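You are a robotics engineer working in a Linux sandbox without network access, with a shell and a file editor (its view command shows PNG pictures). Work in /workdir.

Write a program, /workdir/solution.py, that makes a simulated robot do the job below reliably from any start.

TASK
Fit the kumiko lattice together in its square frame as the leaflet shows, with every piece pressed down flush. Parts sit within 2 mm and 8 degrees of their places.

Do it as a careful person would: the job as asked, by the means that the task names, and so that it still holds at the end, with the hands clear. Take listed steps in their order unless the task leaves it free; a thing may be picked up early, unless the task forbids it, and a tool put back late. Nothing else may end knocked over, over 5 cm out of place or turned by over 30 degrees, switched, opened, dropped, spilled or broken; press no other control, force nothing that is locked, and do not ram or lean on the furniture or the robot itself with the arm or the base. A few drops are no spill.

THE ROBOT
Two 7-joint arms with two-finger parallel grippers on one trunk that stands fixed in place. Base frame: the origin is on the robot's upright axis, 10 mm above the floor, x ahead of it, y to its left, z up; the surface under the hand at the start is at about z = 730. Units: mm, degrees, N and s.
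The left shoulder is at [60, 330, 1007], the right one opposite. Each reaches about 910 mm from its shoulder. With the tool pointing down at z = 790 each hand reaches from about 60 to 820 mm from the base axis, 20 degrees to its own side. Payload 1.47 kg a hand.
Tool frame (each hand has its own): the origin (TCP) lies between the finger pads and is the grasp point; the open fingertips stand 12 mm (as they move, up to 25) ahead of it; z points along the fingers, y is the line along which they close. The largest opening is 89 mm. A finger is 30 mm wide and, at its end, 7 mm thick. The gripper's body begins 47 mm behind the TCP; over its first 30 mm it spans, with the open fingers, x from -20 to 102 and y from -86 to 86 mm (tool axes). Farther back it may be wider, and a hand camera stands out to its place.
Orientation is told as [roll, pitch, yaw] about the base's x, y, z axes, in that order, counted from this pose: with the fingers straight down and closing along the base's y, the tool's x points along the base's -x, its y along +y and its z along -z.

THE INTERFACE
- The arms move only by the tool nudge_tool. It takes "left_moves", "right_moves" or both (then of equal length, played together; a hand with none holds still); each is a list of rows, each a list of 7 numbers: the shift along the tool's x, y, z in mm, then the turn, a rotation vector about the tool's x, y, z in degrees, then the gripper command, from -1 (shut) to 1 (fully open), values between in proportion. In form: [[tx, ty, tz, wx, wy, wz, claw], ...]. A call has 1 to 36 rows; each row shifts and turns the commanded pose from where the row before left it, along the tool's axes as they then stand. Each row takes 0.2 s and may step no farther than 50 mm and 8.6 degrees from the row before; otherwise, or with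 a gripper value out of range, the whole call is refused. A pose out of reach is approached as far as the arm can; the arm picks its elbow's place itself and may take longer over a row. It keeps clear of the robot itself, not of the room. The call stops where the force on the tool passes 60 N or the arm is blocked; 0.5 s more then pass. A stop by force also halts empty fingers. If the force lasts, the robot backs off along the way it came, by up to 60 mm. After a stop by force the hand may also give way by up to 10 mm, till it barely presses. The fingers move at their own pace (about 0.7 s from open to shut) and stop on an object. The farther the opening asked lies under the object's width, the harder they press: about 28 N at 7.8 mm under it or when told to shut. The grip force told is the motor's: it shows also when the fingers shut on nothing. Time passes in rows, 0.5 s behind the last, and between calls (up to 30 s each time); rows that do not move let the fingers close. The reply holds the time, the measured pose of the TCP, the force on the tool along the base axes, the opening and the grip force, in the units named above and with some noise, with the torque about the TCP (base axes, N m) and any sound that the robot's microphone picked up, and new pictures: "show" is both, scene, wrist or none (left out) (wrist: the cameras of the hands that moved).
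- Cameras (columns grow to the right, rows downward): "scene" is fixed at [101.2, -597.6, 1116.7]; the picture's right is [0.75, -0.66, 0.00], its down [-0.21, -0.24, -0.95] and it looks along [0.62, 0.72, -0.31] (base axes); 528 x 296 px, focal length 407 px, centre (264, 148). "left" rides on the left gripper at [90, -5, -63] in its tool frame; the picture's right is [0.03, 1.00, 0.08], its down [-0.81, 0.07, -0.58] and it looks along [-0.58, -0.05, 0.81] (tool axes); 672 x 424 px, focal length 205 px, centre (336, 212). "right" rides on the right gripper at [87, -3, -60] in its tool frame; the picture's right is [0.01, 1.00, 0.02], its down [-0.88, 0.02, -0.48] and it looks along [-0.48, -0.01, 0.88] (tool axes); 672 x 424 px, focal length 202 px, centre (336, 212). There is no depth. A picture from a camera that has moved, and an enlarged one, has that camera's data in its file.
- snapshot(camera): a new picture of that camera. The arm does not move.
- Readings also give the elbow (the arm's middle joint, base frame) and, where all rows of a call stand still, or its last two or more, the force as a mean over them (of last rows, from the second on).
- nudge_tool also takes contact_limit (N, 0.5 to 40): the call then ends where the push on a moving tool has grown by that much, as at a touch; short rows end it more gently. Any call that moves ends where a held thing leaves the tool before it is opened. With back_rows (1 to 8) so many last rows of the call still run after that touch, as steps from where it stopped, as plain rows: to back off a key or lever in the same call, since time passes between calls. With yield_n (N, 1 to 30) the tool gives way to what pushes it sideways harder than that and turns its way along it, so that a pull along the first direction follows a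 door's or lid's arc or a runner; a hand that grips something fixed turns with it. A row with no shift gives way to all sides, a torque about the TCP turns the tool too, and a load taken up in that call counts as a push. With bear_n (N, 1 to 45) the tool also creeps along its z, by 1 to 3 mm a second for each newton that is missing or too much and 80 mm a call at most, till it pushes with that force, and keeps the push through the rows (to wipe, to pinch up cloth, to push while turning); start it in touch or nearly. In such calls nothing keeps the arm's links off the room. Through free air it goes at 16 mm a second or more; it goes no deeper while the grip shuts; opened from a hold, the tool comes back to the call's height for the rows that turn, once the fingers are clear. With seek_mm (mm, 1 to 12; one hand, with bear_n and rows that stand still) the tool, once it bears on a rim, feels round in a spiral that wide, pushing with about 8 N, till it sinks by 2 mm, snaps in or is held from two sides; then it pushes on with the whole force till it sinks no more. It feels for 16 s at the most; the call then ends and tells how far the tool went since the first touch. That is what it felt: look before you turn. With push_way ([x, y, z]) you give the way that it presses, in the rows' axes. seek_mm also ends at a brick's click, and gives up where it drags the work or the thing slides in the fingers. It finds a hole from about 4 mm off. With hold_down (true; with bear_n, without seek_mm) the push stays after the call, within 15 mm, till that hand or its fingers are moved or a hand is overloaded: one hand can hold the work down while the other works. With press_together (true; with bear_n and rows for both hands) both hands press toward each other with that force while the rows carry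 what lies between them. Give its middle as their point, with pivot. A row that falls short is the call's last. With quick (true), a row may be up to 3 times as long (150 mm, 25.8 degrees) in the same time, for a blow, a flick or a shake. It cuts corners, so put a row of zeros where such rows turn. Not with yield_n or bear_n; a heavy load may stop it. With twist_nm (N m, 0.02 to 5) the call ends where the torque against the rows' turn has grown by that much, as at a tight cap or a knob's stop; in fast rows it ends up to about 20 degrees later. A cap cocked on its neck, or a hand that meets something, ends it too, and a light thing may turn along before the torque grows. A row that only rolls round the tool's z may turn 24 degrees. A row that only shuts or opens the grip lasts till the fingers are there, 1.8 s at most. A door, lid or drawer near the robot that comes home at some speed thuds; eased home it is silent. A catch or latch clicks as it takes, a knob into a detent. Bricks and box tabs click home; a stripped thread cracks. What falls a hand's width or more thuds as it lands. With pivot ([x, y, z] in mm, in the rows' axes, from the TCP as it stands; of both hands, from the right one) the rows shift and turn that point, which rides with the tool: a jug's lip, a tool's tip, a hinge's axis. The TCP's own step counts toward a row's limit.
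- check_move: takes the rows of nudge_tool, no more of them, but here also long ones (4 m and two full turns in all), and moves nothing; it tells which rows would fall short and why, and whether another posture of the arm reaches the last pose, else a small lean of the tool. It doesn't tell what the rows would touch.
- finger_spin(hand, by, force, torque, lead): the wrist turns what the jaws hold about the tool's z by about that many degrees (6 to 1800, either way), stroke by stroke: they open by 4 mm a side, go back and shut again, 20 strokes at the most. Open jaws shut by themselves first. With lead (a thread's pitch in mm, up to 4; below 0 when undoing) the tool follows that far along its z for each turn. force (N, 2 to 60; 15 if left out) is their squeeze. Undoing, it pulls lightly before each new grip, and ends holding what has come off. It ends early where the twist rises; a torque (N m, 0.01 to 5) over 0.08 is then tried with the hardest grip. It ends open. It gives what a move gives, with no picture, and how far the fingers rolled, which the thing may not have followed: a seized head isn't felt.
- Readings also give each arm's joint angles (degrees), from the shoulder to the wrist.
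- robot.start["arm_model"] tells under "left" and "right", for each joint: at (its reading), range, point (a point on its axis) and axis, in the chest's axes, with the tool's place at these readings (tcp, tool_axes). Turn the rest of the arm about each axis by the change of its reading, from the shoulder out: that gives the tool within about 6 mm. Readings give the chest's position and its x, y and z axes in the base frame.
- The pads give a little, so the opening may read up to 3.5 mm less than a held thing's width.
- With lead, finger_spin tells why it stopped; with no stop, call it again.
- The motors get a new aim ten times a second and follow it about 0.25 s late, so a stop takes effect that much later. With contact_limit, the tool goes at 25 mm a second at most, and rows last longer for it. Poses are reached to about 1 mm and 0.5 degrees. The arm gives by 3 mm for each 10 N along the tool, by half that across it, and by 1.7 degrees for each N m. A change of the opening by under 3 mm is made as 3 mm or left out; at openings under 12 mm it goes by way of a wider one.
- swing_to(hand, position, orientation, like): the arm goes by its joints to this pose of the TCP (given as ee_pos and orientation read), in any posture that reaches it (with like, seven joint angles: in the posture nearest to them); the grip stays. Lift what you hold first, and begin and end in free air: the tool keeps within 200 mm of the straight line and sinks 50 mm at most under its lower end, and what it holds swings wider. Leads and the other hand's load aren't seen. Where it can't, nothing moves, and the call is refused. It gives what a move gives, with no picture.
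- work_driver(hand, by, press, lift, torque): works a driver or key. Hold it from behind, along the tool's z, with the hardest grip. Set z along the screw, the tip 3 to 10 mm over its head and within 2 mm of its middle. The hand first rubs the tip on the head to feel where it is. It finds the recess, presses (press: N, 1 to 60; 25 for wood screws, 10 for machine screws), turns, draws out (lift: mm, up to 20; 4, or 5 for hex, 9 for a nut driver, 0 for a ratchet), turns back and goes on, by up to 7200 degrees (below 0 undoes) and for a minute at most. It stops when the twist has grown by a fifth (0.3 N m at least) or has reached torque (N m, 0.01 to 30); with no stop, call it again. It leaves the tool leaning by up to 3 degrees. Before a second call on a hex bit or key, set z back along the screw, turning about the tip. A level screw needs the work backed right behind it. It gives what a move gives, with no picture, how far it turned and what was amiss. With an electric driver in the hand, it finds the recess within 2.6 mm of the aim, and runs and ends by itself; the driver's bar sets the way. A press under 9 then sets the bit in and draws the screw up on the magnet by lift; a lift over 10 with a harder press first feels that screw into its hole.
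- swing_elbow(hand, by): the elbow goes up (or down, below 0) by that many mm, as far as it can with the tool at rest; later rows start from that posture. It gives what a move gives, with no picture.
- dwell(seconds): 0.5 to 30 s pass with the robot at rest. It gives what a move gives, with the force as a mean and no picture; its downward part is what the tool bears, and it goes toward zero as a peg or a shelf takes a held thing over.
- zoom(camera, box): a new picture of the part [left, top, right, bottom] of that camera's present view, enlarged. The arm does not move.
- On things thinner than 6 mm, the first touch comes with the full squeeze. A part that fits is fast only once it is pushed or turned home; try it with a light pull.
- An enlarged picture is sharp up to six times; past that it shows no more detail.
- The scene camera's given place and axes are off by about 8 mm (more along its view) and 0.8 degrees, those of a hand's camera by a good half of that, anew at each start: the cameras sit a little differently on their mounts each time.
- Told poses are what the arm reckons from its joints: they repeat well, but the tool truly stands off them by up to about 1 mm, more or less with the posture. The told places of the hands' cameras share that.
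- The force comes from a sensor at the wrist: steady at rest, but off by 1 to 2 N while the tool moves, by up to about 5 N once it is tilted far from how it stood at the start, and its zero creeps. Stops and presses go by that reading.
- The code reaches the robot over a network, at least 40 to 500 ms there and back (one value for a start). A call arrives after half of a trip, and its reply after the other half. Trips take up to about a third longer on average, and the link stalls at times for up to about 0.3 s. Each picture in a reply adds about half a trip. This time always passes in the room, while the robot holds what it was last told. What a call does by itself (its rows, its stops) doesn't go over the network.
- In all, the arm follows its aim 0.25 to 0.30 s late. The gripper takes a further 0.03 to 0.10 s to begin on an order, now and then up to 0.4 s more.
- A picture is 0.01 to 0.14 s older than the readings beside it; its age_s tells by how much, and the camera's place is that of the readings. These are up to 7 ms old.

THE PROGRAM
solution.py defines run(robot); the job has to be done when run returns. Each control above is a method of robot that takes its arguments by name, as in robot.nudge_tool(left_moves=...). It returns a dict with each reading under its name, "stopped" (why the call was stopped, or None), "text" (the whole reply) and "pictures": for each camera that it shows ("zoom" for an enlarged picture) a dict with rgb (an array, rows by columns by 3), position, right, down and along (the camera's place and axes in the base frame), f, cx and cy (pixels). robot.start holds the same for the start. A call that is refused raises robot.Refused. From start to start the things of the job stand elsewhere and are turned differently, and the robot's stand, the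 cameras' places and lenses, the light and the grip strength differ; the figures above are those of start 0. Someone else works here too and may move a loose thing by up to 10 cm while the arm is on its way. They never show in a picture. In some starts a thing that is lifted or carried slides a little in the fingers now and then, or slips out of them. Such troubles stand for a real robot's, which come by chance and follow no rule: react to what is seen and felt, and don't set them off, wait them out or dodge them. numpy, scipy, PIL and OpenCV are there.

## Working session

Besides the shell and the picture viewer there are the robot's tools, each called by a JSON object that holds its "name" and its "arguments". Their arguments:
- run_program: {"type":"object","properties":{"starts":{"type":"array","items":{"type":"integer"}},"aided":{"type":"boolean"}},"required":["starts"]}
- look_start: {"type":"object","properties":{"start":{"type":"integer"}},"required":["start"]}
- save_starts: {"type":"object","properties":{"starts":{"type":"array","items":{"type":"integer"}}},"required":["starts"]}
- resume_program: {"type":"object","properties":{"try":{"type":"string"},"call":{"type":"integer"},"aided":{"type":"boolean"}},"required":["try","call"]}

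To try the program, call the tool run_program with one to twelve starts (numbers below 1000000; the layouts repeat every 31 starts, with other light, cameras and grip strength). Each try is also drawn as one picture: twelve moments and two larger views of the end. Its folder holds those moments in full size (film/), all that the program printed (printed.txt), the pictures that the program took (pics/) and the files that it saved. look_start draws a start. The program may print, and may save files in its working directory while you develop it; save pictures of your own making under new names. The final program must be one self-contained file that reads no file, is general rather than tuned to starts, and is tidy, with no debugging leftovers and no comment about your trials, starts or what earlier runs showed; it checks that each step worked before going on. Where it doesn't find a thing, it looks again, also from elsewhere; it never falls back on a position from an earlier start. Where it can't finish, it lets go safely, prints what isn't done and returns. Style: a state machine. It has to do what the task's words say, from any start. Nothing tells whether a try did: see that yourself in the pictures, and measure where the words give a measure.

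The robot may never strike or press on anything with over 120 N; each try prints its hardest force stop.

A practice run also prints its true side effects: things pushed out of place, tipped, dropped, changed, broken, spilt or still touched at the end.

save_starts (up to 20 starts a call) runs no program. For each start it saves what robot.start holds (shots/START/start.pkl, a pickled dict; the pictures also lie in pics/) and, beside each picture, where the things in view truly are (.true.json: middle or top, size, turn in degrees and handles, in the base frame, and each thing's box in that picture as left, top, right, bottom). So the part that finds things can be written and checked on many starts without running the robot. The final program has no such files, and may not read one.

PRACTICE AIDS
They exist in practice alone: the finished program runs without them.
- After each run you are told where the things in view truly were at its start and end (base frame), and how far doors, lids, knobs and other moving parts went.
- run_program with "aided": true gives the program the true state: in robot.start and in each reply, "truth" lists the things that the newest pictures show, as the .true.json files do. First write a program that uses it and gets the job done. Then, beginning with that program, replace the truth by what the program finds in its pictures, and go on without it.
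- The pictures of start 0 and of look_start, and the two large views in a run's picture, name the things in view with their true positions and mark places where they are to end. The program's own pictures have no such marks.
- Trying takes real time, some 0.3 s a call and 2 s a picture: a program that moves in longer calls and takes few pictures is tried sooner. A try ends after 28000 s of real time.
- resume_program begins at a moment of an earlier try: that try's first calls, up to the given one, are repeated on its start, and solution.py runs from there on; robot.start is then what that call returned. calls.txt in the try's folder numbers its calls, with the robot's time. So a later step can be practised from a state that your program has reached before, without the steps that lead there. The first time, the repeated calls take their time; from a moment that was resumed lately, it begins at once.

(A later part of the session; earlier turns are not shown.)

```bash
cd /workdir && cat $(ls -d runs/* | tail -1)/printed.txt | sed -e 's/F \[.*q/q/' -e 's/left t//' -e 's/None rt.*//'
```

```text
-> [ 450 -350 1000] (0, 0, 0)
right t 1.9 p [ 450.4 -349.8 1000. ] o [0.1 0.  0. ] q [  45.6  -22.9  -42.4  127.7  -16.1   70.4 -168.9] 
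-> [680  75 860] (0, 0, 0)
 5.0 p [681.   76.3 860.3] o [ 0.  -0.1  0.1] q [ -10.3   65.5   67.2   63.1  -57.8   82.6 -134.2] 
   dwell 6.3 [681.   76.4 860.3] [ 0.  -0.1  0.1] [ 0.1 -0.1  0. ]
   dwell 7.6 [681.   76.4 860.3] [ 0.  -0.1  0.1] [-0.1 -0.2  0. ]
   dwell 8.9 [681.   76.3 860.3] [ 0.  -0.1  0.1] [0.1 0.  0.1]
   dwell 10.1 [681.   76.3 860.3] [ 0.  -0.1  0.1] [-0.1  0.  -0.1]
zero
 11.9 p [680.3  75.5 860.5] o [ 0.  -0.1  0.1] q [ -10.3   65.5   67.2   63.2  -57.8   82.6 -134.1] 
zero
 12.9 p [680.4  75.6 860.5] o [ 0.  -0.1  0.1] q [ -10.3   65.5   67.2   63.2  -57.8   82.6 -134.1] 
dy 0.2  13.9 p [680.3  75.6 860.5] o [ 0.  -0.1  0.1] q [ -10.3   65.5   67.2   63.2  -57.8   82.6 -134.1] 
dy 0.2  14.9 p [680.4  75.6 860.5] o [ 0.  -0.1  0.1] q [ -10.3   65.5   67.2   63.2  -57.8   82.6 -134.1] 
dy 0.2  15.8 p [680.4  75.6 860.5] o [ 0.  -0.1  0.1] q [ -10.3   65.5   67.2   63.2  -57.8   82.6 -134.1] 
dy 0.2  16.8 p [680.4  75.6 860.5] o [ 0.  -0.1  0.1] q [ -10.3   65.5   67.2   63.2  -57.8   82.6 -134.1] 
dy 0.2  17.8 p [680.3  75.6 860.5] o [ 0.  -0.1  0.1] q [ -10.3   65.5   67.2   63.2  -57.8   82.6 -134.1] 
dy -0.2  18.8 p [680.4  75.6 860.5] o [ 0.  -0.1  0.1] q [ -10.3   65.5   67.2   63.2  -57.8   82.6 -134.1] 
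dy -0.2  19.8 p [680.3  75.6 860.5] o [ 0.  -0.1  0.1] q [ -10.3   65.5   67.2   63.2  -57.8   82.6 -134.1] 
dy -0.2  20.8 p [680.3  75.6 860.5] o [ 0.  -0.1  0.1] q [ -10.3   65.5   67.2   63.2  -57.8   82.6 -134.1] 
dy -0.2  21.8 p [680.4  75.6 860.5] o [ 0.  -0.1  0.1] q [ -10.3   65.5   67.2   63.2  -57.8   82.6 -134.1] 
dy -0.2  22.8 p [680.4  75.6 860.5] o [ 0.  -0.1  0.1] q [ -10.3   65.5   67.2   63.2  -57.8   82.6 -134.1] 
dy 0.5  23.8 p [680.3  75.6 860.5] o [ 0.  -0.1  0.1] q [ -10.3   65.5   67.2   63.2  -57.8   82.6 -134.1] 
dy 0.5  24.8 p [680.4  75.6 860.5] o [ 0.  -0.1  0.1] q [ -10.3   65.5   67.2   63.2  -57.8   82.6 -134.1] 
dy -0.5  25.8 p [680.4  75.6 860.5] o [ 0.  -0.1  0.1] q [ -10.3   65.5   67.2   63.2  -57.8   82.6 -134.1] 
dy -0.5  26.7 p [680.3  75.6 860.5] o [ 0.  -0.1  0.1] q [ -10.3   65.5   67.2   63.2  -57.8   82.6 -134.1] 
dy 1  27.7 p [680.4  75.6 860.5] o [ 0.  -0.1  0.1] q [ -10.3   65.5   67.2   63.2  -57.8   82.6 -134.1] 
dy -1  28.7 p [680.3  75.6 860.5] o [ 0.  -0.1  0.1] q [ -10.3   65.5   67.2   63.2  -57.8   82.6 -134.1] 
dy 2  29.7 p [680.2  77.1 859.3] o [ 0.  -0.1  0.1] q [ -10.6   65.5   67.2   63.6  -57.8   82.4 -134.1] 
dy -2  30.7 p [680.7  75.3 859.9] o [ 0.  -0.1  0.1] q [ -10.1   65.6   67.1   63.   -57.8   82.5 -134.1] 
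   dwell 32.0 [680.5  75.1 859.8] [ 0.  -0.1  0.1] [0.1 0.2 0.1]
   dwell 33.3 [680.5  75.1 859.8] [ 0.  -0.1  0.1] [-0.1  0.   0.1]
dx -0.3  34.3 p [680.5  75.1 859.8] o [ 0.  -0.1  0.1] q [ -10.1   65.6   67.1   63.1  -57.8   82.5 -134.1] 
dx -0.3  35.2 p [680.5  75.1 859.8] o [ 0.  -0.1  0.1] q [ -10.1   65.6   67.1   63.1  -57.8   82.5 -134.1] 
dx -0.3  36.2 p [679.3  74.8 859.7] o [ 0.  -0.1  0.1] q [ -10.4   65.4   67.2   63.7  -57.8   82.4 -133.9] 
dx 0.3  37.2 p [679.3  74.8 859.7] o [ 0.  -0.1  0.1] q [ -10.4   65.4   67.2   63.6  -57.8   82.4 -133.9] 
dx 0.3  38.2 p [679.8  75.  859.9] o [ 0.  -0.1  0.1] q [ -10.2   65.5   67.1   63.2  -57.7   82.5 -134. ] 
dx 0.3  39.2 p [679.9  75.1 860.2] o [ 0.  -0.1  0.1] q [ -10.2   65.5   67.1   63.2  -57.7   82.5 -134. ] 
dx -1  40.2 p [679.9  75.1 860.2] o [ 0.  -0.1  0.1] q [ -10.2   65.5   67.1   63.2  -57.7   82.5 -134. ] 
dx 1  41.2 p [679.9  75.2 860.2] o [ 0.  -0.1  0.1] q [ -10.2   65.5   67.1   63.2  -57.7   82.5 -134. ] 
dyaw -0.2  42.2 p [679.9  75.2 860.2] o [ 0.  -0.1  0.1] q [ -10.2   65.5   67.1   63.2  -57.7   82.5 -134. ] 
dyaw -0.2  43.2 p [679.9  75.1 860.2] o [ 0.  -0.1 -0.4] q [ -10.2   65.5   67.1   63.2  -57.8   82.5 -134.5] 
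dyaw -0.2  44.2 p [679.9  75.2 860.2] o [ 0.  -0.1 -0.4] q [ -10.2   65.5   67.1   63.2  -57.8   82.5 -134.5] 
dyaw 0.2  45.2 p [679.9  75.1 860.2] o [ 0.  -0.1 -0.4] q [ -10.2   65.5   67.1   63.2  -57.8   82.5 -134.5] 
dyaw 0.2  46.2 p [679.9  75.1 860.2] o [ 0.  -0.1 -0.4] q [ -10.2   65.5   67.1   63.2  -57.8   82.5 -134.5] 
dyaw 0.2  47.2 p [679.9  75.1 860.2] o [ 0.  -0.1  0.1] q [ -10.2   65.4   67.    63.2  -57.7   82.5 -134.1] 
dyaw -1  48.2 p [679.9  75.1 860.4] o [ 0.  -0.1 -0.9] q [ -10.2   65.5   67.1   63.2  -57.8   82.5 -135.1] 
dyaw 1  49.2 p [679.9  75.1 860.2] o [ 0.  -0.1  0.1] q [ -10.2   65.4   67.    63.2  -57.6   82.4 -134. ] 
dz -5  50.2 p [680.2  74.9 854.8] o [ 0.  -0.1  0.1] q [ -10.2   65.7   66.7   63.5  -57.8   81.9 -134. ] 
dz -5  51.2 p [680.8  75.  850. ] o [ 0.  -0.1  0.1] q [ -10.2   66.    66.4   63.7  -57.9   81.4 -133.9] 
dz -5  52.2 p [680.3  75.3 845.2] o [ 0.  -0.1  0.1] q [ -10.5   66.2   66.2   64.3  -58.1   80.8 -133.8] 
dz -5  53.2 p [680.3  75.4 839.9] o [ 0.  -0.1  0.1] q [ -10.5   66.6   65.9   64.5  -58.2   80.3 -133.7] 
dz -2  54.2 p [680.2  75.5 838.1] o [ 0.  -0.1  0.1] q [ -10.5   66.7   65.8   64.7  -58.3   80.1 -133.6] 
dz -2  55.1 p [680.3  75.4 836.1] o [ 0.  -0.1  0.1] q [ -10.5   66.8   65.7   64.7  -58.4   79.9 -133.6] 
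dz -2  56.2 p [680.6  75.2 834.1] o [ 0.  -0.1  0.1] q [ -10.5   67.    65.5   64.8  -58.4   79.7 -133.5] 
dz -2  57.1 p [680.4  75.3 832. ] o [ 0.  -0.1  0.1] q [ -10.5   67.1   65.4   64.9  -58.5   79.5 -133.5] 
dz 28  58.1 p [680.1  74.7 859.6] o [ 0.  -0.1  0.1] q [ -10.5   66.1   68.2   63.3  -58.8   82.9 -133.7] 
 60.5 p [680.3 234.6 860.1] o [ 0.  -0.1  0.1] q [ -34.4   61.6   71.6   79.9  -58.4   79.  -142.2] 
   dwell 61.8 [680.2 234.6 860. ] [ 0.  -0.1  0.1] [-0.2  0.1  0.1]
   dwell 63.0 [680.2 234.6 860. ] [ 0.  -0.1  0.1] [ 0.2  0.1 -0.1]
 65.5 p [681.2  76.4 860.1] o [ 0.  -0.1  0.1] q [ -10.4   65.8   67.6   63.   -58.3   82.8 -134.1] 
   dwell 66.7 [681.1  76.3 859.9] [ 0.  -0.1  0.1] [-0.3 -0.1  0. ]
   dwell 68.0 [681.1  76.3 859.9] [ 0.  -0.1  0.1] [ 0.1 -0.1  0. ]
 69.6 p [680.3 235.6 860.4] o [-0.1 -0.1 -0.1] q [ -34.5   61.    71.    80.1  -57.5   78.4 -142.7] 
   dwell 70.8 [680.4 236.4 860.7] [ 0.  -0.1  0.1] [ 0.1 -0.1  0.1]
   dwell 72.1 [680.4 236.4 860.6] [ 0.  -0.1  0.1] [-0.1 -0.1 -0.1]
 73.9 p [680.4  75.8 860.5] o [0.  0.  0.1] q [ -10.2   65.2   66.6   63.1  -57.3   82.4 -134.4] 
   dwell 75.1 [680.2  76.3 860.3] [ 0.  -0.1  0.1] [ 0.   0.1 -0.1]
   dwell 76.4 [680.2  76.3 860.3] [ 0.  -0.1  0.1] [0.1 0.1 0. ]
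 78.0 p [679.8 235.4 860.8] o [-0.1 -0.1 -0.1] q [ -34.7   61.4   71.5   80.2  -58.    78.7 -142.5] 
   dwell 79.3 [680.7 236.4 860.4] [ 0.  -0.1  0.1] [0.  0.1 0. ]
   dwell 80.6 [680.7 236.3 860.4] [ 0.  -0.1  0.1] [0.1 0.1 0.3]
 82.3 p [680.5  75.6 860.3] o [0.  0.  0.1] q [ -10.3   65.9   67.6   62.9  -58.3   82.9 -134.1] 
   dwell 83.6 [681.   76.6 860.3] [ 0.  -0.1  0.1] [0.1 0.  0.1]
   dwell 84.9 [681.   76.6 860.3] [ 0.  -0.1  0.1] [-0.2  0.1  0.1]
{'stopped': None, 'text': 'left hand would fall short: row 1 (row 1: the arm is stretched; short by 251.0 mm and 0.0 degrees; no clear posture reaches the last pose from here)', 'left hand would fall short': 'row 1 (row 1: the arm is stretched; short by 251.0 mm and 0.0 degrees; no clear posture reaches the last pose from here)', 'truth': [{'name': 'lattice frame', 'centre': [692.0, 75.0, 755.0], 'size': [246.0, 246.0, 31.0], 'yaw': -90.0, 'tilt': 0, 'foot_top_z': [739.0, 770.0]}, {'name': 'long bar', 'centre': [692.0, 227.0, 749.0], 'size': [219.0, 10.0, 19.0], 'yaw': 0.0, 'tilt': 0, 'foot_top_z': [739.0, 758.0]}, {'name': 'long bar', 'centre': [702.0, 268.0, 749.0], 'size': [219.0, 10.0, 19.0], 'yaw': 1.0, 'tilt': 0, 'foot_top_z': [739.0, 758.0]}, {'name': 'long bar', 'centre': [676.0, 297.0, 749.0], 'size': [219.0, 10.0, 19.0], 'yaw': 6.0, 'tilt': 180, 'foot_top_z': [739.0, 758.0]}, {'name': 'long bar', 'centre': [678.0, 347.0, 749.0], 'size': [219.0, 10.0, 19.0], 'yaw': 0.0, 'tilt': 180, 'foot_top_z': [739.0, 758.0]}, {'name': 'cross piece', 'centre': [724.0, -92.0, 749.0], 'size': [86.0, 7.0, 19.0], 'yaw': 3.0, 'tilt': 0, 'foot_top_z': [739.0, 758.0]}, {'name': 'cross piece', 'centre': [747.0, -117.0, 749.0], 'size': [86.0, 7.0, 19.0], 'yaw': 0.0, 'tilt': 0, 'foot_top_z': [739.0, 758.0]}, {'name': 'cross piece',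 'centre': [794.0, -249.0, 749.0], 'size': [86.0, 7.0, 19.0], 'yaw': -179.0, 'tilt': 0, 'foot_top_z': [739.0, 758.0]}, {'name': 'cross piece', 'centre': [741.0, -203.0, 749.0], 'size': [86.0, 7.0, 19.0], 'yaw': 40.0, 'tilt': 0, 'foot_top_z': [739.0, 758.0]}, {'name': 'cross piece', 'centre': [640.0, -72.0, 749.0], 'size': [86.0, 7.0, 19.0], 'yaw': 3.0, 'tilt': 180, 'foot_top_z': [739.0, 758.0]}, {'name': 'cross piece', 'centre': [626.0, -115.0, 749.0], 'size': [86.0, 7.0, 19.0], 'yaw': 1.0, 'tilt': 180, 'foot_top_z': [739.0, 758.0]}, {'name': 'cross piece', 'centre': [642.0, -142.0, 749.0], 'size': [86.0, 7.0, 19.0], 'yaw': 4.0, 'tilt': 180, 'foot_top_z': [739.0, 758.0]}, {'name': 'cross piece', 'centre': [628.0, -197.0, 749.0], 'size': [86.0, 7.0, 19.0], 'yaw': 169.0, 'tilt': 180, 'foot_top_z': [739.0, 758.0]}, {'name': 'green diamond', 'centre': [546.0, 455.0, 745.0], 'size': [61.0, 61.0, 19.0], 'yaw': 50.0, 'tilt': 11, 'foot_top_z': [728.0, 762.0]}, {'name': 'green diamond', 'centre': [641.0, 412.0, 749.0], 'size': [61.0, 61.0, 19.0], 'yaw': -115.0, 'tilt': 0, 'foot_top_z': [739.0, 758.0]}, {'name': 'green diamond', 'centre': [730.0, 405.0, 749.0], 'size': [61.0, 61.0, 19.0], 'yaw': -17.0, 'tilt': 0, 'foot_top_z': [739.0, 758.0]}], 'pictures': {}}
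{'stopped': None, 'text': 'left hand would fall short: row 2 (row 2: joint 7 at its end (1 is at the shoulder); short by 1.0 mm and 52.0 degrees; another posture of the arm reaches the last pose)', 'left hand would fall short': 'row 2 (row 2: joint 7 at its end (1 is at the shoulder); short by 1.0 mm and 52.0 degrees; another posture of the arm reaches the last pose)', 'truth': [{'name': 'lattice frame', 'centre': [692.0, 75.0, 755.0], 'size': [246.0, 246.0, 31.0], 'yaw': -90.0, 'tilt': 0, 'foot_top_z': [739.0, 770.0]}, {'name': 'long bar', 'centre': [692.0, 227.0, 749.0], 'size': [219.0, 10.0, 19.0], 'yaw': 0.0, 'tilt': 0, 'foot_top_z': [739.0, 758.0]}, {'name': 'long bar', 'centre': [702.0, 268.0, 749.0], 'size': [219.0, 10.0, 19.0], 'yaw': 1.0, 'tilt': 0, 'foot_top_z': [739.0, 758.0]}, {'name': 'long bar', 'centre': [676.0, 297.0, 749.0], 'size': [219.0, 10.0, 19.0], 'yaw': 6.0, 'tilt': 180, 'foot_top_z': [739.0, 758.0]}, {'name': 'long bar', 'centre': [678.0, 347.0, 749.0], 'size': [219.0, 10.0, 19.0], 'yaw': 0.0, 'tilt': 180, 'foot_top_z': [739.0, 758.0]}, {'name': 'cross piece', 'centre': [724.0, -92.0, 749.0], 'size': [86.0, 7.0, 19.0], 'yaw': 3.0, 'tilt': 0, 'foot_top_z': [739.0, 758.0]}, {'name': 'cross piece', 'centre': [747.0, -117.0, 749.0], 'size': [86.0, 7.0, 19.0], 'yaw': 0.0, 'tilt': 0, 'foot_top_z': [739.0, 758.0]}, {'name': 'cross piece', 'centre': [794.0, -249.0, 749.0], 'size': [86.0, 7.0, 19.0], 'yaw': -179.0, 'tilt': 0, 'foot_top_z': [739.0, 758.0]}, {'name': 'cross piece', 'centre': [741.0, -203.0, 749.0], 'size': [86.0, 7.0, 19.0], 'yaw': 40.0, 'tilt': 0, 'foot_top_z': [739.0, 758.0]}, {'name': 'cross piece', 'centre': [640.0, -72.0, 749.0], 'size': [86.0, 7.0, 19.0], 'yaw': 3.0, 'tilt': 180, 'foot_top_z': [739.0, 758.0]}, {'name': 'cross piece',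 'centre': [626.0, -115.0, 749.0], 'size': [86.0, 7.0, 19.0], 'yaw': 1.0, 'tilt': 180, 'foot_top_z': [739.0, 758.0]}, {'name': 'cross piece', 'centre': [642.0, -142.0, 749.0], 'size': [86.0, 7.0, 19.0], 'yaw': 4.0, 'tilt': 180, 'foot_top_z': [739.0, 758.0]}, {'name': 'cross piece', 'centre': [628.0, -197.0, 749.0], 'size': [86.0, 7.0, 19.0], 'yaw': 169.0, 'tilt': 180, 'foot_top_z': [739.0, 758.0]}, {'name': 'green diamond', 'centre': [546.0, 455.0, 745.0], 'size': [61.0, 61.0, 19.0], 'yaw': 50.0, 'tilt': 11, 'foot_top_z': [728.0, 762.0]}, {'name': 'green diamond', 'centre': [641.0, 412.0, 749.0], 'size': [61.0, 61.0, 19.0], 'yaw': -115.0, 'tilt': 0, 'foot_top_z': [739.0, 758.0]}, {'name': 'green diamond', 'centre': [730.0, 405.0, 749.0], 'size': [61.0, 61.0, 19.0], 'yaw': -17.0, 'tilt': 0, 'foot_top_z': [739.0, 758.0]}], 'pictures': {}}
{'stopped': None, 'text': 'every row is in reach', 'every row is in reach': '', 'truth': [{'name': 'lattice frame', 'centre': [692.0, 75.0, 755.0], 'size': [246.0, 246.0, 31.0], 'yaw': -90.0, 'tilt': 0, 'foot_top_z': [739.0, 770.0]}, {'name': 'long bar', 'centre': [692.0, 227.0, 749.0], 'size': [219.0, 10.0, 19.0], 'yaw': 0.0, 'tilt': 0, 'foot_top_z': [739.0, 758.0]}, {'name': 'long bar', 'centre': [702.0, 268.0, 749.0], 'size': [219.0, 10.0, 19.0], 'yaw': 1.0, 'tilt': 0, 'foot_top_z': [739.0, 758.0]}, {'name': 'long bar', 'centre': [676.0, 297.0, 749.0], 'size': [219.0, 10.0, 19.0], 'yaw': 6.0, 'tilt': 180, 'foot_top_z': [739.0, 758.0]}, {'name': 'long bar', 'centre': [678.0, 347.0, 749.0], 'size': [219.0, 10.0, 19.0], 'yaw': 0.0, 'tilt': 180, 'foot_top_z': [739.0, 758.0]}, {'name': 'cross piece', 'centre': [724.0, -92.0, 749.0], 'size': [86.0, 7.0, 19.0], 'yaw': 3.0, 'tilt': 0, 'foot_top_z': [739.0, 758.0]}, {'name': 'cross piece', 'centre':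 [747.0, -117.0, 749.0], 'size': [86.0, 7.0, 19.0], 'yaw': 0.0, 'tilt': 0, 'foot_top_z': [739.0, 758.0]}, {'name': 'cross piece', 'centre': [794.0, -249.0, 749.0], 'size': [86.0, 7.0, 19.0], 'yaw': -179.0, 'tilt': 0, 'foot_top_z': [739.0, 758.0]}, {'name': 'cross piece', 'centre': [741.0, -203.0, 749.0], 'size': [86.0, 7.0, 19.0], 'yaw': 40.0, 'tilt': 0, 'foot_top_z': [739.0, 758.0]}, {'name': 'cross piece', 'centre': [640.0, -72.0, 749.0], 'size': [86.0, 7.0, 19.0], 'yaw': 3.0, 'tilt': 180, 'foot_top_z': [739.0, 758.0]}, {'name': 'cross piece', 'centre': [626.0, -115.0, 749.0], 'size': [86.0, 7.0, 19.0], 'yaw': 1.0, 'tilt': 180, 'foot_top_z': [739.0, 758.0]}, {'name': 'cross piece', 'centre': [642.0, -142.0, 749.0], 'size': [86.0, 7.0, 19.0], 'yaw': 4.0, 'tilt': 180, 'foot_top_z': [739.0, 758.0]}, {'name': 'cross piece', 'centre': [628.0, -197.0, 749.0], 'size': [86.0, 7.0, 19.0], 'yaw': 169.0, 'tilt': 180, 'foot_top_z': [739.0, 758.0]}, {'name': 'green diamond', 'centre': [546.0, 455.0, 745.0], 'size': [61.0, 61.0, 19.0], 'yaw': 50.0, 'tilt': 11, 'foot_top_z': [728.0, 762.0]}, {'name': 'green diamond', 'centre': [641.0, 412.0, 749.0], 'size': [61.0, 61.0, 19.0], 'yaw': -115.0, 'tilt': 0, 'foot_top_z': [739.0, 758.0]}, {'name': 'green diamond', 'centre': [730.0, 405.0, 749.0], 'size': [61.0, 61.0, 19.0], 'yaw': -17.0, 'tilt': 0, 'foot_top_z': [739.0, 758.0]}], 'pictures': {}}
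```

```bash
cd /workdir && cat > dev/base1.py <<'EOF'
import numpy as np, time, pickle
from scipy.spatial.transform import Rotation as Rot
np.set_printoptions(precision=2,suppress=True,linewidth=200)
R0=np.diag([-1.,1,-1])
LOG=open('log.txt','w')
def log(*a,**k): print(*a,**k,file=LOG,flush=True)
def rpy(r,p,y): return Rot.from_euler('xyz',[r,p,y],degrees=True).as_matrix()@R0
def rv(w): return Rot.from_rotvec(w,degrees=True).as_matrix()
class Arm:
    def __init__(s,robot,h):
        s.robot=robot;s.h=h;s.upd(robot.start);s.claw=min(1,s.open/88.8*2-1);s.cp=s.p.copy();s.cR=s.R.copy()
    def upd(s,r):
        s.r=r;h=s.h
        s.p=np.array(r[h+'_ee_pos']);s.o=np.array(r[h+'_orientation']);s.R=rpy(*s.o);s.open=r[h+'_opening'];s.F=np.array(r[h+'_force']);s.M=np.array(r[h+'_moment']);s.q=np.array(r[h+'_joint angles'])
    def err(s): return np.r_[s.p-s.cp,Rot.from_matrix(s.R@s.cR.T).as_rotvec(degrees=True)]
    def path(s,poses,tag='',**k):
        rows=[]
        for p,R in poses:
            rows.append([float(x) for x in [*(s.cR.T@(p-s.cp)),*Rot.from_matrix(s.cR.T@R).as_rotvec(degrees=True),s.claw]]);s.cp,s.cR=np.array(p,float),R
        t=time.time()
        for i in range(0,len(rows),36):
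            r=s.robot.nudge_tool(**{s.h+'_moves':rows[i:i+36]},**k);s.upd(r)
        log(s.h[0],tag,'t',r['clock'],'p',s.p,'e',s.err(),'F',s.F,'M',s.M,'op',s.open,r[s.h+'_gripper_force'],'q',s.q.round(),r['stopped'],r.get('sound',''),'rt %.1f'%(time.time()-t))
        return r
    def line(s,p,R,step=40,astep=8):
        d=np.array(p)-s.cp;w=Rot.from_matrix(R@s.cR.T).as_rotvec(degrees=True)
        n=int(max(1,np.ceil(np.linalg.norm(d)/step),np.ceil(np.linalg.norm(w)/astep)))
        return [(s.cp+d*i/n,rv(w*i/n)@s.cR) for i in range(1,n+1)]
    def go(s,p,o=None,step=40,**k):
        return s.path(s.line(p,s.cR if o is None else rpy(*o),step),'go',**k)
    def grip(s,w,n=1,**k):
        s.claw=float(np.clip(w/88.8*2-1,-1,1));return s.path([(s.cp,s.cR)]*n,'grip',**k)
    def snap(s):
        t=time.time()
        s.pic=s.robot.snapshot(camera=s.h)['pictures'][s.h];log('snap rt %.1f'%(time.time()-t));return s.pic
    def zoomat(s,P,z):
        c=s.pic;d=np.array(P)-c['position'];u=c['cx']+c['f']*d@c['right']/(d@c['along']);v=c['cy']+c['f']*d@c['down']/(d@c['along'])
        w=336/z;h=212/z;u=np.clip(u,w,672-w);v=np.clip(v,h,424-h)
        return s.robot.zoom(camera=s.h,box=[float(u-w),float(v-h),float(u+w),float(v+h)])['pictures']['zoom']
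    def dwell(s,t=0.5):
        s.upd(s.robot.dwell(seconds=t));log('   dwell p',s.p,'e',s.err(),'F',s.F,'M',s.M)
EOF
cat dev/base1.py > solution.py; cat >> solution.py <<'EOF'
def run(robot):
    L=Arm(robot,'left');R=Arm(robot,'right')
    R.go([450,-450,1000],(0,0,90))
    L.go([600,200,950],(0,0,90))
    L.go([660,75,860],(0,20,180))
    rng=np.random.default_rng(0)
    base=np.array([680,75,830.])
    for mode in ['none','zig','spiral','zigrot','slow']:
        for i in range(6):
            p=base+rng.uniform(-10,10,3);Rr=rpy(0,20,180+rng.uniform(-3,3))
            poses=L.line(p,Rr)
            if mode=='zig':
                poses+=[(p+np.array([1,1,1])*a*(-1)**k,Rr) for k,a in enumerate(np.linspace(2,0,12))]
            if mode=='zigrot':
                poses+=[(p+np.array([1,1,1])*a*(-1)**k,rv(np.array([0.2,0.2,0.4])*a*(-1)**k)@Rr) for k,a in enumerate(np.linspace(2,0,12))]
            if mode=='spiral':
                poses+=[(p+np.array([np.cos(k*np.pi/2),np.sin(k*np.pi/2),np.cos(k*np.pi/2+.7)])*a,rv([0,0,0.4*a*np.cos(k*np.pi/2)])@Rr) for k,a in enumerate(np.linspace(2,0,20))]
            if mode=='slow':
                poses+=[(p,Rr)]*12
            L.path(poses,mode);L.dwell()
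    for o,p in [((0,30,180),[640,75,860]),((0,0,180),[660,75,880]),((0,20,90),[680,110,870]),((0,25,240),[660,30,880]),((0,0,20),[660,75,900])]:
        if o[2]==20: L.go([660,75,900],(0,0,130))
        L.go(p,o);L.dwell();L.snap();L.zoomat([692,75,770],1.5)
        for dx,dy in [(1,1),(1,-1),(-1,1),(-1,-1)]: L.zoomat([692+dx*70,75+dy*70,770],2.8)
    for o,p in [((0,20,90),[680,330,850]),((0,30,180),[640,250,840]),((0,30,180),[640,360,840])]:
        L.go(p,o);L.dwell();L.snap()
        L.zoomat([630,260,750],3);L.zoomat([750,260,750],3);L.zoomat([641,412,750],4)
    L.go([450,450,1000],(0,0,90))
    R.go([600,-200,900],(0,0,90))
    for o,p in [((0,20,90),[690,-150,820]),((0,30,180),[650,-150,820]),((0,30,180),[650,-240,820])]:
        R.go(p,o);R.dwell();R.snap()
        R.zoomat([741,-203,750],3);R.zoomat([628,-197,750],3);R.zoomat([655,-250,750],4)
EOF
```

```text
(no output)
```

{"name": "run_program", "arguments": {"starts": [0], "aided": true}}

```text
start 0: the program ran to its end; ended at 220 s after 142 calls; force stops 0; side effects: none; picture: runs/006_start0/film.png
truly, at the start (base frame, mm): lattice frame middle [692.0, 75.0, 755.0], turned -90.0 degrees; long bar middle [692.0, 227.0, 749.0], turned 0.0 degrees; long bar middle [702.0, 268.0, 749.0], turned 1.0 degrees; long bar middle [676.0, 297.0, 749.0], turned 6.0 degrees; long bar middle [678.0, 347.0, 749.0], turned 0.0 degrees; cross piece middle [724.0, -92.0, 749.0], turned 3.0 degrees; cross piece middle [747.0, -117.0, 749.0], turned 0.0 degrees; cross piece middle [794.0, -249.0, 749.0], turned -179.0 degrees; cross piece middle [741.0, -203.0, 749.0], turned 40.0 degrees; cross piece middle [640.0, -72.0, 749.0], turned 3.0 degrees; cross piece middle [626.0, -115.0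, 749.0], turned 1.0 degrees; cross piece middle [642.0, -142.0, 749.0], turned 4.0 degrees; cross piece middle [628.0, -197.0, 749.0], turned 169.0 degrees; green diamond middle [546.0, 455.0, 745.0], turned 50.0 degrees; green diamond middle [641.0, 412.0, 749.0], turned -115.0 degrees; green diamond middle [730.0, 405.0, 749.0], turned -17.0 degrees
truly, at the end (base frame, mm): lattice frame middle [692.0, 75.0, 755.0], turned -90.0 degrees; long bar middle [692.0, 227.0, 749.0], turned 0.0 degrees; long bar middle [702.0, 268.0, 749.0], turned 1.0 degrees; long bar middle [676.0, 297.0, 749.0], turned 6.0 degrees; long bar middle [678.0, 347.0, 749.0], turned 0.0 degrees; cross piece middle [724.0, -92.0, 749.0], turned 3.0 degrees; cross piece middle [747.0, -117.0, 749.0], turned 0.0 degrees; cross piece middle [794.0, -249.0, 749.0], turned -179.0 degrees; cross piece middle [741.0, -203.0, 749.0], turned 40.0 degrees; cross piece middle [640.0, -72.0, 749.0], turned 3.0 degrees; cross piece middle [626.0, -115.0, 749.0], turned 1.0 degrees; cross piece middle [642.0, -142.0, 749.0], turned 4.0 degrees; cross piece middle [628.0, -197.0, 749.0], turned 169.0 degrees; green diamond middle [546.0, 455.0, 745.0], turned 50.0 degrees; green diamond middle [641.0, 412.0, 749.0], turned -115.0 degrees; green diamond middle [730.0, 405.0, 749.0], turned -17.0 degrees
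```

```bash
cd /workdir && D=$(ls -d runs/* | tail -1); ls $D; cat $D/log.txt | sed -e 's/F \[.*q/q/' -e 's/p \[[^]]*\]//' -e 's/F \[.*//' | cut -c1-130 | awk 'NR<=63{sub(/q \[.*\]/,"")}1'
```

```text
calls.txt
film
film.png
log.txt
pics
printed.txt
solution.py
r go t 3.3  e [ -1.9  102.6   20.5   -0.03  -0.1  -29.1 ]  None  rt 1.9
l go t 6.5  e [ 0.3 -0.4  0.9  0.3  0.   0.1]  None  rt 1.6
l go t 10.5  e [ 0.   0.8  1.1 -0.  -0.3  0. ]  None  rt 2.0
l none t 11.8  e [ 0.36  1.    0.88  0.09 -0.    0.24]  None  rt 0.6
   dwell  e [ 0.36  1.4   0.88  0.09 -0.    0.24] 
l none t 14.9  e [0.43 0.34 0.17 0.09 0.   0.06]  None  rt 0.8
   dwell  e [ 0.43  0.14  0.47  0.1  -0.1   0.06] 
l none t 17.3  e [ 0.73  0.4   0.98  0.08 -0.2   0.02]  None  rt 0.6
   dwell  e [ 0.53  0.3   0.58  0.09 -0.1   0.02] 
l none t 19.6  e [ 0.05  0.63 -0.39  0.09 -0.1   0.08]  None  rt 0.6
   dwell  e [-0.05  0.03  0.31  0.09 -0.1  -0.02] 
l none t 21.9  e [ 0.14 -0.13  1.01 -0.   -0.1  -0.14]  None  rt 0.6
   dwell  e [ 0.24 -0.03  0.81 -0.   -0.1  -0.04] 
l none t 24.3  e [-0.67 -0.49  0.69  0.   -0.1  -0.08]  None  rt 0.7
   dwell  e [-0.37  0.01  0.49  0.   -0.   -0.08] 
l zig t 28.9  e [0.39 0.43 0.06 0.09 0.   0.15]  None  rt 1.8
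   dwell  e [ 0.49  0.43  0.16  0.1  -0.1   0.15] 
l zig t 33.6  e [ 0.29  0.59  0.33  0.09 -0.1   0.  ]  None  rt 1.6
   dwell  e [ 0.29  0.39  0.43  0.09 -0.1  -0.1 ] 
l zig t 38.3  e [ 0.2   0.47  0.29  0.09 -0.1  -0.03]  None  rt 1.8
   dwell  e [ 0.2   0.47  0.29  0.09 -0.1  -0.13] 
l zig t 43.0  e [ 0.48 -0.19  0.22  0.09 -0.1   0.09]  None  rt 1.8
   dwell  e [ 0.48 -0.19  0.22  0.09 -0.1   0.09] 
l zig t 47.6  e [ 0.57  0.16  0.21  0.09 -0.1   0.21]  None  rt 1.7
   dwell  e [ 0.57  0.16  0.31  0.09 -0.1   0.21] 
l zig t 52.3  e [ 0.37  0.29  0.56  0.1  -0.1  -0.  ]  None  rt 1.8
   dwell  e [ 0.27  0.19  0.46  0.1  -0.1  -0.  ] 
l spiral t 58.5  e [ 0.42  0.15  0.96  0.18 -0.11 -0.07]  None  rt 2.4
   dwell  e [ 0.42  0.25  0.86  0.18 -0.11 -0.07] 
l spiral t 64.8  e [-0.03  0.43  0.38  0.   -0.    0.2 ]  None  rt 2.4
   dwell  e [-0.13  0.43  0.38  0.   -0.    0.2 ] 
l spiral t 71.1  e [-0.11 -0.53  0.99 -0.01 -0.2  -0.01]  None  rt 2.4
   dwell  e [-0.11 -0.53  0.99 -0.01 -0.2  -0.01] 
l spiral t 77.3  e [-0.59 -0.17  0.88  0.   -0.1   0.22]  None  rt 2.3
   dwell  e [-0.59 -0.17  0.88  0.   -0.1   0.22] 
l spiral t 83.6  e [-0.37 -0.14  1.51 -0.09 -0.1  -0.09]  None  rt 2.3
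   dwell  e [-0.37 -0.14  1.51 -0.09 -0.1  -0.09] 
l spiral t 89.9  e [-0.2  -0.11  1.52 -0.09 -0.1  -0.1 ]  None  rt 2.3
   dwell  e [-0.2  -0.11  1.42 -0.09 -0.1  -0.1 ] 
l zigrot t 94.5  e [-0.91 -0.19  1.9   0.    0.    0.15]  None  rt 1.5
   dwell  e [-0.91 -0.19  1.9  -0.   -0.1   0.15] 
l zigrot t 99.2  e [ 0.1   0.3   1.72 -0.09 -0.1  -0.09]  None  rt 1.6
   dwell  e [ 0.1   0.3   1.72 -0.09 -0.1  -0.09] 
l zigrot t 103.9  e [-0.95  0.05  1.41 -0.    0.1   0.29]  None  rt 1.5
   dwell  e [-0.85  0.15  1.51 -0.    0.1   0.29] 
l zigrot t 108.5  e [-0.59 -0.19  1.58  0.   -0.    0.11]  None  rt 1.4
   dwell  e [-0.59 -0.19  1.58  0.   -0.    0.11] 
l zigrot t 113.2  e [ 0.    0.02  1.85 -0.    0.   -0.11]  None  rt 1.8
   dwell  e [ 0.   -0.08  1.75 -0.    0.   -0.11] 
l zigrot t 118.0  e [-0.79 -0.07  2.08  0.   -0.1  -0.04]  None  rt 1.7
   dwell  e [-0.79 -0.07  1.98  0.   -0.1  -0.04] 
l slow t 122.7  e [-0.58 -0.55  1.7   0.   -0.1   0.27]  None  rt 1.4
   dwell  e [-0.58 -0.55  1.7   0.   -0.1   0.27] 
l slow t 127.3  e [-0.4  -0.75  1.66  0.   -0.1   0.26]  None  rt 1.4
   dwell  e [-0.4  -0.75  1.66  0.   -0.1   0.26] 
l slow t 132.0  e [-0.72 -0.38  2.04  0.   -0.1   0.21]  None  rt 1.4
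   dwell  e [-0.72 -0.38  2.04  0.   -0.1   0.21] 
l slow t 136.7  e [-0.71 -0.04  1.51 -0.01 -0.2   0.23]  None  rt 1.4
   dwell  e [-0.71 -0.04  1.51 -0.01 -0.2   0.23] 
l slow t 141.4  e [-0.48 -0.32  1.14  0.09 -0.1   0.06]  None  rt 1.5
   dwell  e [-0.48 -0.32  1.14  0.09 -0.1   0.06] 
l slow t 146.1  e [ 0.02 -0.32  1.37  0.08 -0.2   0.03]  None  rt 1.4
   dwell  e [ 0.02 -0.32  1.37  0.08 -0.2   0.03] 
l go t 148.7  e [-0.5   0.1   1.3  -0.17 -0.1  -0.1 ] q [ -4.  29.  32. 109. -61.  29.  71.] None  rt 0.6
   dwell  e [-0.4   0.1   1.3  -0.17 -0.   -0.1 ] 
snap rt 0.5
l go t 154.1  e [-1.1 -1.1  2.1 -0.2 -0.1 -0.1] q [ -3.  48.  42.  72. -31.  71.  39.] None  rt 0.8
   dwell  e [-0.8 -0.6  1.8 -0.  -0.2 -0. ] 
snap rt 0.7
l go t 161.2  e [ 0.1  -0.5   2.   -0.   -0.28  0.  ] q [-28.  60.  66.  80. -38.  62. -56.] None  rt 1.7
   dwell  e [-0.1  -0.2   1.5   0.1  -0.19  0.07] 
snap rt 0.5
l go t 169.5  e [-0.1   0.1   1.5  -0.22  0.02  0.06] q [ 23.  49.  21.  64. -42.  77. 110.] None  rt 2.2
   dwell  e [-0.4  -0.2   1.3  -0.17  0.1  -0.2 ] 
snap rt 0.5
l go t 177.0  e [-0.2  -0.4   1.9  -0.15 -0.13  0.1 ] q [ -6.  50.  49.  69. -36.  76.  -9.] None  rt 1.8
l go t 180.6  e [-0.5  -0.2   2.2  -0.19 -0.07 -0.2 ] q [ -12.   57.   64.   68.  -50.   82. -114.] None  rt 1.7
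   dwell  e [-0.4  -0.1   1.8  -0.13  0.06  0.  ] 
snap rt 0.5
l go t 188.1  e [-0.2 -0.9  1.9  0.2 -0.  -0.1] q [-48.  57.  63.  84. -32.  65. -77.] None  rt 1.7
   dwell  e [-0.1 -1.1  2.2  0.2 -0.  -0.1] 
snap rt 0.5
l go t 195.1  e [-0.1 -0.1  1.6  0.   0.  -0.1] q [ -7.  21.  11. 124. -45.   7.  46.] None  rt 2.0
   dwell  e [-0.2 -0.2  1.6  0.   0.  -0.1] 
snap rt 0.5
l go t 199.4  e [-0.1 -1.4  2.2 -0.   0.  -0.2] q [-29.  21.  22. 127. -35.   4.  24.] None  rt 0.8
   dwell  e [-0.4   0.2   2.2   0.09 -0.   -0.15] 
snap rt 0.6
l go t 205.6  e [-0.4 -0.5  2.3  0.1 -0.3 -0.2] q [-123.   33.  119.  124.  -30.   76.  -82.] None  rt 1.4
r go t 207.3  e [-149.3  -146.1   117.5    -0.03   -0.1   -29.1 ] q [ 138. -110.  -26.  116.  -83.  155. -176.] None  rt 0.7
r go t 208.3  e [-239.3  -196.    197.6    19.54   -5.18  -28.78] q [ 138. -110.  -26.  116.  -83.  155. -176.] None  rt 0.5
   dwell  e [-239.3  -196.1   197.6    19.54   -5.18  -28.78] 
snap rt 0.5
r go t 212.3  e [-199.3  -196.    197.6    31.12   18.16 -115.89] q [ 138. -110.  -26.  116.  -83.  155. -176.] None  rt 0.6
   dwell  e [-199.3  -196.1   197.6    31.12   18.16 -115.89] 
snap rt 0.5
r go t 216.7  e [-278.1   -62.3   197.6    31.17   18.05 -115.86] q [ 136. -110.  -29.  127.  -64.  150. -155.] None  rt 0.8
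   dwell  e [-278.1   -62.3   197.6    31.12   18.16 -115.89] 
snap rt 0.5
```

```bash
cd /workdir && cat > dev/fit0.py <<'EOF'
import numpy as np, cv2, json, glob
from scipy.spatial.transform import Rotation as Rot
np.set_printoptions(precision=3,suppress=True,linewidth=200)
def rv(w): return Rot.from_rotvec(w,degrees=True).as_matrix()
class View:
    def __init__(s,path):
        s.name=path
        d=json.load(open(path[:-4]+'.json'));s.rgb=cv2.imread(path)[:,:,::-1].copy()
        s.img=cv2.GaussianBlur(s.rgb.astype(np.float32),(0,0),0.7)
        s.R0=Rot.from_matrix(np.array([d['right'],d['down'],d['along']]).T).as_matrix();s.p0=np.array(d['position'])
        s.f0=d['f'];s.c=np.array([d['cx'],d['cy']])-0.5;s.set(np.zeros(8))
    def set(s,m,e=np.zeros(6)):
        s.R=rv(e[3:6])@s.R0@rv(m[3:6]);s.p=s.p0+s.R0@m[:3]+e[:3];s.f=s.f0*(1+m[6]/100);s.k=m[7]/100
    def project(s,P):
        c=(P-s.p)@s.R;z=np.maximum(c[...,2:],1);x=c[...,:2]/z
        return x*s.f*(1+s.k*np.minimum((x**2).sum(-1,keepdims=True),6))+s.c
def rect(x0,x1,y0,y1): return np.array([[x0,y0],[x1,y0],[x1,y1],[x0,y1]],float)
def turn(poly,a): return poly@rv([0,0,a])[:2,:2].T
def planes(b):
    poly,z0,z1=b;e=np.roll(poly,-1,0)-poly;n=np.c_[e[:,1],-e[:,0],0*e[:,0]];n/=np.linalg.norm(n,axis=1)[:,None]
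    return np.r_[np.c_[n,(n[:,:2]*poly).sum(1)],[[0,0,1,z1],[0,0,-1,-z0]]]
def inside(pl,P):
    return np.any([np.all(P@p[:,:3].T<p[:,3],1) for p in pl],0)
def hidden(pl,P,eye):
    h=np.zeros(len(P),bool);d=eye-P
    for p in pl:
        a=p[:,3]-P@p[:,:3].T-0.02;b=d@p[:,:3].T;t=a/np.where(abs(b)<1e-9,1e-9,b)
        h|=np.maximum(np.where(b<0,t,0).max(1),0)<np.where(b>=0,t,1).min(1)
    return h
def samples(blocks,counts=None,step=1.5):
    out=[];cn=[];k=0;up=np.array([0,0,1.])
    for b in blocks:
        poly,z0,z1=b;N=planes(b)[:-2,:3]
        for i in range(len(poly)):
            a,c=poly[i],poly[(i+1)%len(poly)]
            for A,B,n1,n2 in [([*a,z1],[*c,z1],N[i],up),([*a,z0],[*c,z0],N[i],-up),([*a,z0],[*a,z1],N[i],N[i-1])]:
                A=np.array(A);B=np.array(B);L=np.linalg.norm(B-A)
                n=max(1,int((L-1.5)/step)) if counts is None else counts[k];k+=1;cn.append(n)
                t=(0.75+(np.arange(n)+.5)/n*(L-1.5))/L
                out.append(np.stack(np.broadcast_arrays(A+t[:,None]*(B-A),(B-A)/L,n1,n2),1))
    return np.concatenate(out),cn
class Model:
    def __init__(s,fn,par,bevel=0.4):
        s.fn=fn;b=fn(par);S,s.counts=samples(b);pl=[planes(x) for x in b]
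        P,T,n1,n2=S.transpose(1,0,2)
        t1=n2-n1*(n1*n2).sum(1)[:,None];t1/=np.linalg.norm(t1,axis=1)[:,None]+1e-9
        t2=n1-n2*(n1*n2).sum(1)[:,None];t2/=np.linalg.norm(t2,axis=1)[:,None]+1e-9
        a=inside(pl,P+.05*n1-.3*t1);b_=inside(pl,P+.05*n2-.3*t2)
        s.keep=~a&~b_;s.bevel=bevel;s.cache={}
    def get(s,par):
        k=tuple(par)
        if k not in s.cache:
            if len(s.cache)>40: s.cache={}
            b=s.fn(par);s.cache[k]=(samples(b,s.counts)[0][s.keep],[planes(x) for x in b])
        return s.cache[k]
def seen(S,eye,r):
    P,T,n1,n2=S.transpose(1,0,2);d=eye-P;d/=np.linalg.norm(d,axis=1)[:,None]
    f1=(n1*d).sum(1);f2=(n2*d).sum(1);m=n1+n2
    ax=P-r*m/(1+(n1*n2).sum(1))[:,None]
    o=np.cross(T,d);o/=np.linalg.norm(o,axis=1)[:,None]+1e-9;o*=np.sign((o*m).sum(1))[:,None]
    crease=(f1>0)&(f2>0)
    o[crease]=m[crease]/np.linalg.norm(m[crease],axis=1)[:,None]
    return ax+r*o,np.maximum(f1,f2)>0.03,crease
def search(v,uv,n,rng):
    ts=np.arange(-rng-1.5,rng+1.51,.5);tg=np.c_[-n[:,1],n[:,0]];prof=0
    for k in (-2,-1,0,1,2):
        q=(uv[:,None]+k*tg[:,None]+ts[None,:,None]*n[:,None]).astype(np.float32)
        prof=prof+cv2.remap(v.img,q[...,0],q[...,1],cv2.INTER_CUBIC,borderMode=cv2.BORDER_REPLICATE)/5
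    g=np.linalg.norm(prof[:,2:]-prof[:,:-2],axis=2);t=ts[1:-1]
    pk=(g[:,1:-1]>=g[:,:-2])&(g[:,1:-1]>g[:,2:])
    sc=pk*g[:,1:-1]*np.exp(-.5*(t[1:-1]/(rng*.6))**2)
    i=sc.argmax(1)+1;r=np.arange(len(i));a,b,c=g[r,i-1],g[r,i],g[r,i+1]
    off=t[i]+.5*.5*(a-c)/np.minimum(a-2*b+c,-1e-6)
    return off,np.where(sc.max(1)>0,b,0)
def fit(views,objs,x,unpack,prior,ranges,creasew=0.3,verbose=True):
    # unpack(x) sets views and returns list of (R,t,par,bevel)
    x=np.array(x,float);x0=x.copy()
    for rngmm in ranges:
        st=unpack(x);obs=[]
        for v in views:
            for j,(m,(R,t,par,bv)) in enumerate(zip(objs,st)):
                S,pl=m.get(par);eye=(v.p-t)@R
                Q,front,crease=seen(S,eye,bv);W=Q@R.T+t;uv=v.project(W)
                ok=front&(uv>6).all(1)&(uv<[665,417]).all(1)&((W-v.p)@v.R[:,2]>20)
                idx=np.where(ok)[0]
                if not len(idx): continue
                Wp=S[idx,0]@R.T+t
                h=np.zeros(len(idx),bool)
                for m2,(R2,t2,p2,_) in zip(objs,st): h|=hidden(m2.get(p2)[1],(Wp-t2)@R2,(v.p-t2)@R2)
                idx=idx[~h]
                if not len(idx): continue
                tg=v.project(W[idx]+S[idx,1]@R.T*.1)-uv[idx];tg/=np.linalg.norm(tg,axis=1)[:,None];n=np.c_[-tg[:,1],tg[:,0]]
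                mm=((W[idx]-v.p)@v.R[:,2])/v.f
                rng=max(2.5,round(rngmm/np.median(mm)))
                off,g=search(v,uv[idx],n,rng);k=g>2
                if k.sum(): obs.append((v,j,idx[k],uv[idx][k]+off[k,None]*n[k],n[k],np.minimum(g[k]/8,1)*np.where(crease[idx][k],creasew,1),max(.5,rng/5)))
        def res(x):
            st=unpack(x);o=[]
            for v,j,idx,q,n,w,c in obs:
                R,t,par,bv=st[j];Q=seen(objs[j].get(par)[0][idx],(v.p-t)@R,bv)[0]
                o.append(((v.project(Q@R.T+t)-q)*n).sum(1))
            return np.concatenate(o)
        w0=np.concatenate([o[5] for o in obs]);c=np.concatenate([np.full(len(o[5]),o[6]) for o in obs])
        r=res(x);J=np.stack([(res(x+np.eye(len(x))[i]*1e-3)-r)/1e-3 if prior[i]>1e-5 else 0*r for i in range(len(x))],1)
        d=np.zeros(len(x))
        for it in range(8):
            e=r+J@d;w=w0/(1+(e/c)**2)**2/c**2*.1 if it>2 else w0/(1+(e/c)**2)/c**2*.1
            H=J.T@(J*w[:,None])+np.diag(1/np.array(prior)**2)
            d=-np.linalg.solve(H,J.T@(w*r)+(x-x0)/np.array(prior)**2)
        x+=d
    e=res(x)
    if verbose: print('n',len(e),'med',np.median(abs(e)),'inl',(abs(e)<.7).mean())
    return x,obs,e,np.sqrt(np.diag(np.linalg.inv(H)))
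def draw(views,obs,e,out,cols=2,sc=1.5):
    ims={id(v):cv2.resize(v.rgb[:,:,::-1],None,fx=sc,fy=sc,interpolation=cv2.INTER_CUBIC) for v in views};k=0
    for v,j,idx,q,n,w,c in obs:
        ee=e[k:k+len(idx)];k+=len(idx)
        if id(v) not in ims: continue
        for a,b,r in zip(q,n,ee):
            p=(a+b*r+.5)*sc-.5
            cv2.line(ims[id(v)],tuple((p*16).astype(int)),tuple(((p-b*r*sc*5)*16).astype(int)),(0,255,0) if abs(r)<.7 else (0,0,255),1,cv2.LINE_AA,4)
    L=[i[::-1,::-1] for i in ims.values()]
    while len(L)%cols: L.append(L[0]*0)
    cv2.imwrite(out,np.vstack([np.hstack(L[i:i+cols]) for i in range(0,len(L),cols)]))
def frame(p):
    A,B,c,w,e,h,H=p;b=[(rect(-A,A,-A,A),-H,-h)]
    for k in range(4):
        for r in [rect(e,A,-e,A),rect(B,e,-B,-c-w/2),rect(B,e,-c+w/2,c-w/2),rect(B,e,c+w/2,e)]: b.append((turn(r,90*k),-h,0))
    return b
def bar(p,up=True):
    L,t,h,c,w,d=p
    zz=[(-h,-d),(-d,0)] if up else [(-h+d,0),(-h,-h+d)]
    return [(rect(-L/2,L/2,-t/2,t/2),*zz[0])]+[(rect(a,b,-t/2,t/2),*zz[1]) for a,b in [(-L/2,-c-w/2),(-c+w/2,c-w/2),(c+w/2,L/2)]]
def cross(p,up=True):
    L,t,h,s,w,d=p
    zz=[(-h,-d),(-d,0)] if up else [(-h+d,0),(-h,-h+d)]
    tip=np.array([[L/2-s,-t/2],[L/2,0],[L/2-s,t/2]]);half=np.r_[tip,[[w/2,t/2],[w/2,-t/2]]]
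    return [(np.r_[tip,-tip],*zz[0]),(half,*zz[1]),(-half,*zz[1])]
def hoop(o,i,h): return [(np.array([i[k-1],o[k-1],o[k],i[k]]),-h,0) for k in range(len(o))]
def diamond(p):
    a,b,ai,bi,h=p
    f=lambda a,b: np.concatenate([turn(np.array([[a,-b],[a,b]]),90*k) for k in range(4)])
    return hoop(f(a,b),f(ai,bi),h)
def ring(p):
    a,ai,h=p;t=np.arange(48)/48*2*np.pi;c=np.c_[np.cos(t),np.sin(t)]/np.cos(np.pi/48)
    return hoop(c*a,c*ai,h)
EOF
cat > dev/t1.py <<'EOF'
from fit0 import *
import pickle
fs=sorted(glob.glob('/workdir/runs/006_start0/pics/*.png'))[3:]
V=[View(f) for f in fs[:30]]
par=[123,102.5,36,10.6,110,19,31]
M=Model(frame,par)
def unpack(x):
    for i,v in enumerate(V): v.set(x[:8],x[22+6*(i//6):28+6*(i//6)])
    return [(rv(x[11:14]),x[8:11],x[14:21],x[21])]
x=np.r_[np.zeros(8),692,75,770,0,0,0,par,0.4,np.zeros(30)]
Z=1e-6
pr=[5]*3+[.6]*3+[Z,Z]+[5]*3+[Z,Z,2]+[2]*7+[Z]+[Z]*30
x,obs,e,sd=fit(V[0::6]+V[1::6],[M],x,unpack,pr,[8,8,6,4,3,2,1.5])
print(x[:22])
x,obs,e,sd=fit(V,[M],x,unpack,pr,[1.5,1,1]);print(x[:22])
pr[22:]=([.3]*3+[.08]*3)*5
x,obs,e,sd=fit(V,[M],x,unpack,pr,[1.5,1,.5]);print(x[:22]);print(x[22:].reshape(5,6))
pickle.dump(x,open('x1.pkl','wb'))
pr[6]=pr[7]=2;pr[21]=.5
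x,obs,e,sd=fit(V,[M],x,unpack,pr,[1,.5,.5]);print(x[:22]);print(sd[:22]);print(x[22:].reshape(5,6))
draw([V[1],V[2],V[12],V[21]],obs,e,'/workdir/view/a.png',2,1.3)
EOF
cd dev && time python3 t1.py
```

```text
n 11894 med 0.2716590532710055 inl 0.8859929376156045
[ -3.61   -1.448   7.634   0.336  -0.325   0.177   0.      0.    693.206  76.107 769.324   0.      0.     -0.006 124.664 103.836  36.164   9.898 111.331  19.     31.      0.4  ]
n 19295 med 0.34262537727993736 inl 0.7806685669862659
[ -4.05   -1.341   7.422   0.353  -0.2     0.073   0.      0.    693.326  76.129 769.257   0.      0.      0.137 124.805 104.138  36.211   9.94  111.681  19.     31.      0.4  ]
n 19267 med 0.28411262109897195 inl 0.8839466445217211
[ -3.374  -1.032   7.394   0.373  -0.387   0.327   0.      0.    692.693  75.866 770.038   0.      0.     -0.15  124.313 103.715  36.091   9.953 111.229  19.     31.      0.4  ]
[[ 0.017 -0.057 -0.311 -0.015  0.087 -0.015]
 [ 0.004  0.012 -0.174  0.023  0.133 -0.009]
 [-0.069  0.069  0.34  -0.138  0.073 -0.039]
 [ 0.04   0.082 -0.054  0.015  0.082 -0.011]
 [ 0.01  -0.105  0.196 -0.05   0.099  0.063]]
n 19257 med 0.2805441422537783 inl 0.8903775250558239
[ -3.307  -0.98    7.177   0.351  -0.398   0.336   0.054  -0.011 692.502  75.786 770.233   0.      0.     -0.157 124.122 103.701  36.073  10.079 111.23   19.     31.      0.066]
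[0.234 0.318 1.281 0.044 0.066 0.153 0.156 0.072 0.215 0.183 0.746 0.    0.    0.162 0.812 0.677 0.238 0.102 0.729 2.    2.    0.128]
[[ 0.045 -0.085 -0.29  -0.021  0.111 -0.019]
 [ 0.021 -0.028 -0.265  0.026  0.182 -0.014]
 [-0.094  0.143  0.351 -0.186  0.096 -0.039]
 [ 0.006  0.118 -0.053  0.016  0.109 -0.007]
 [ 0.024 -0.147  0.254 -0.066  0.133  0.067]]
real	0m10.089s
user	0m10.815s
sys	0m0.399s
```

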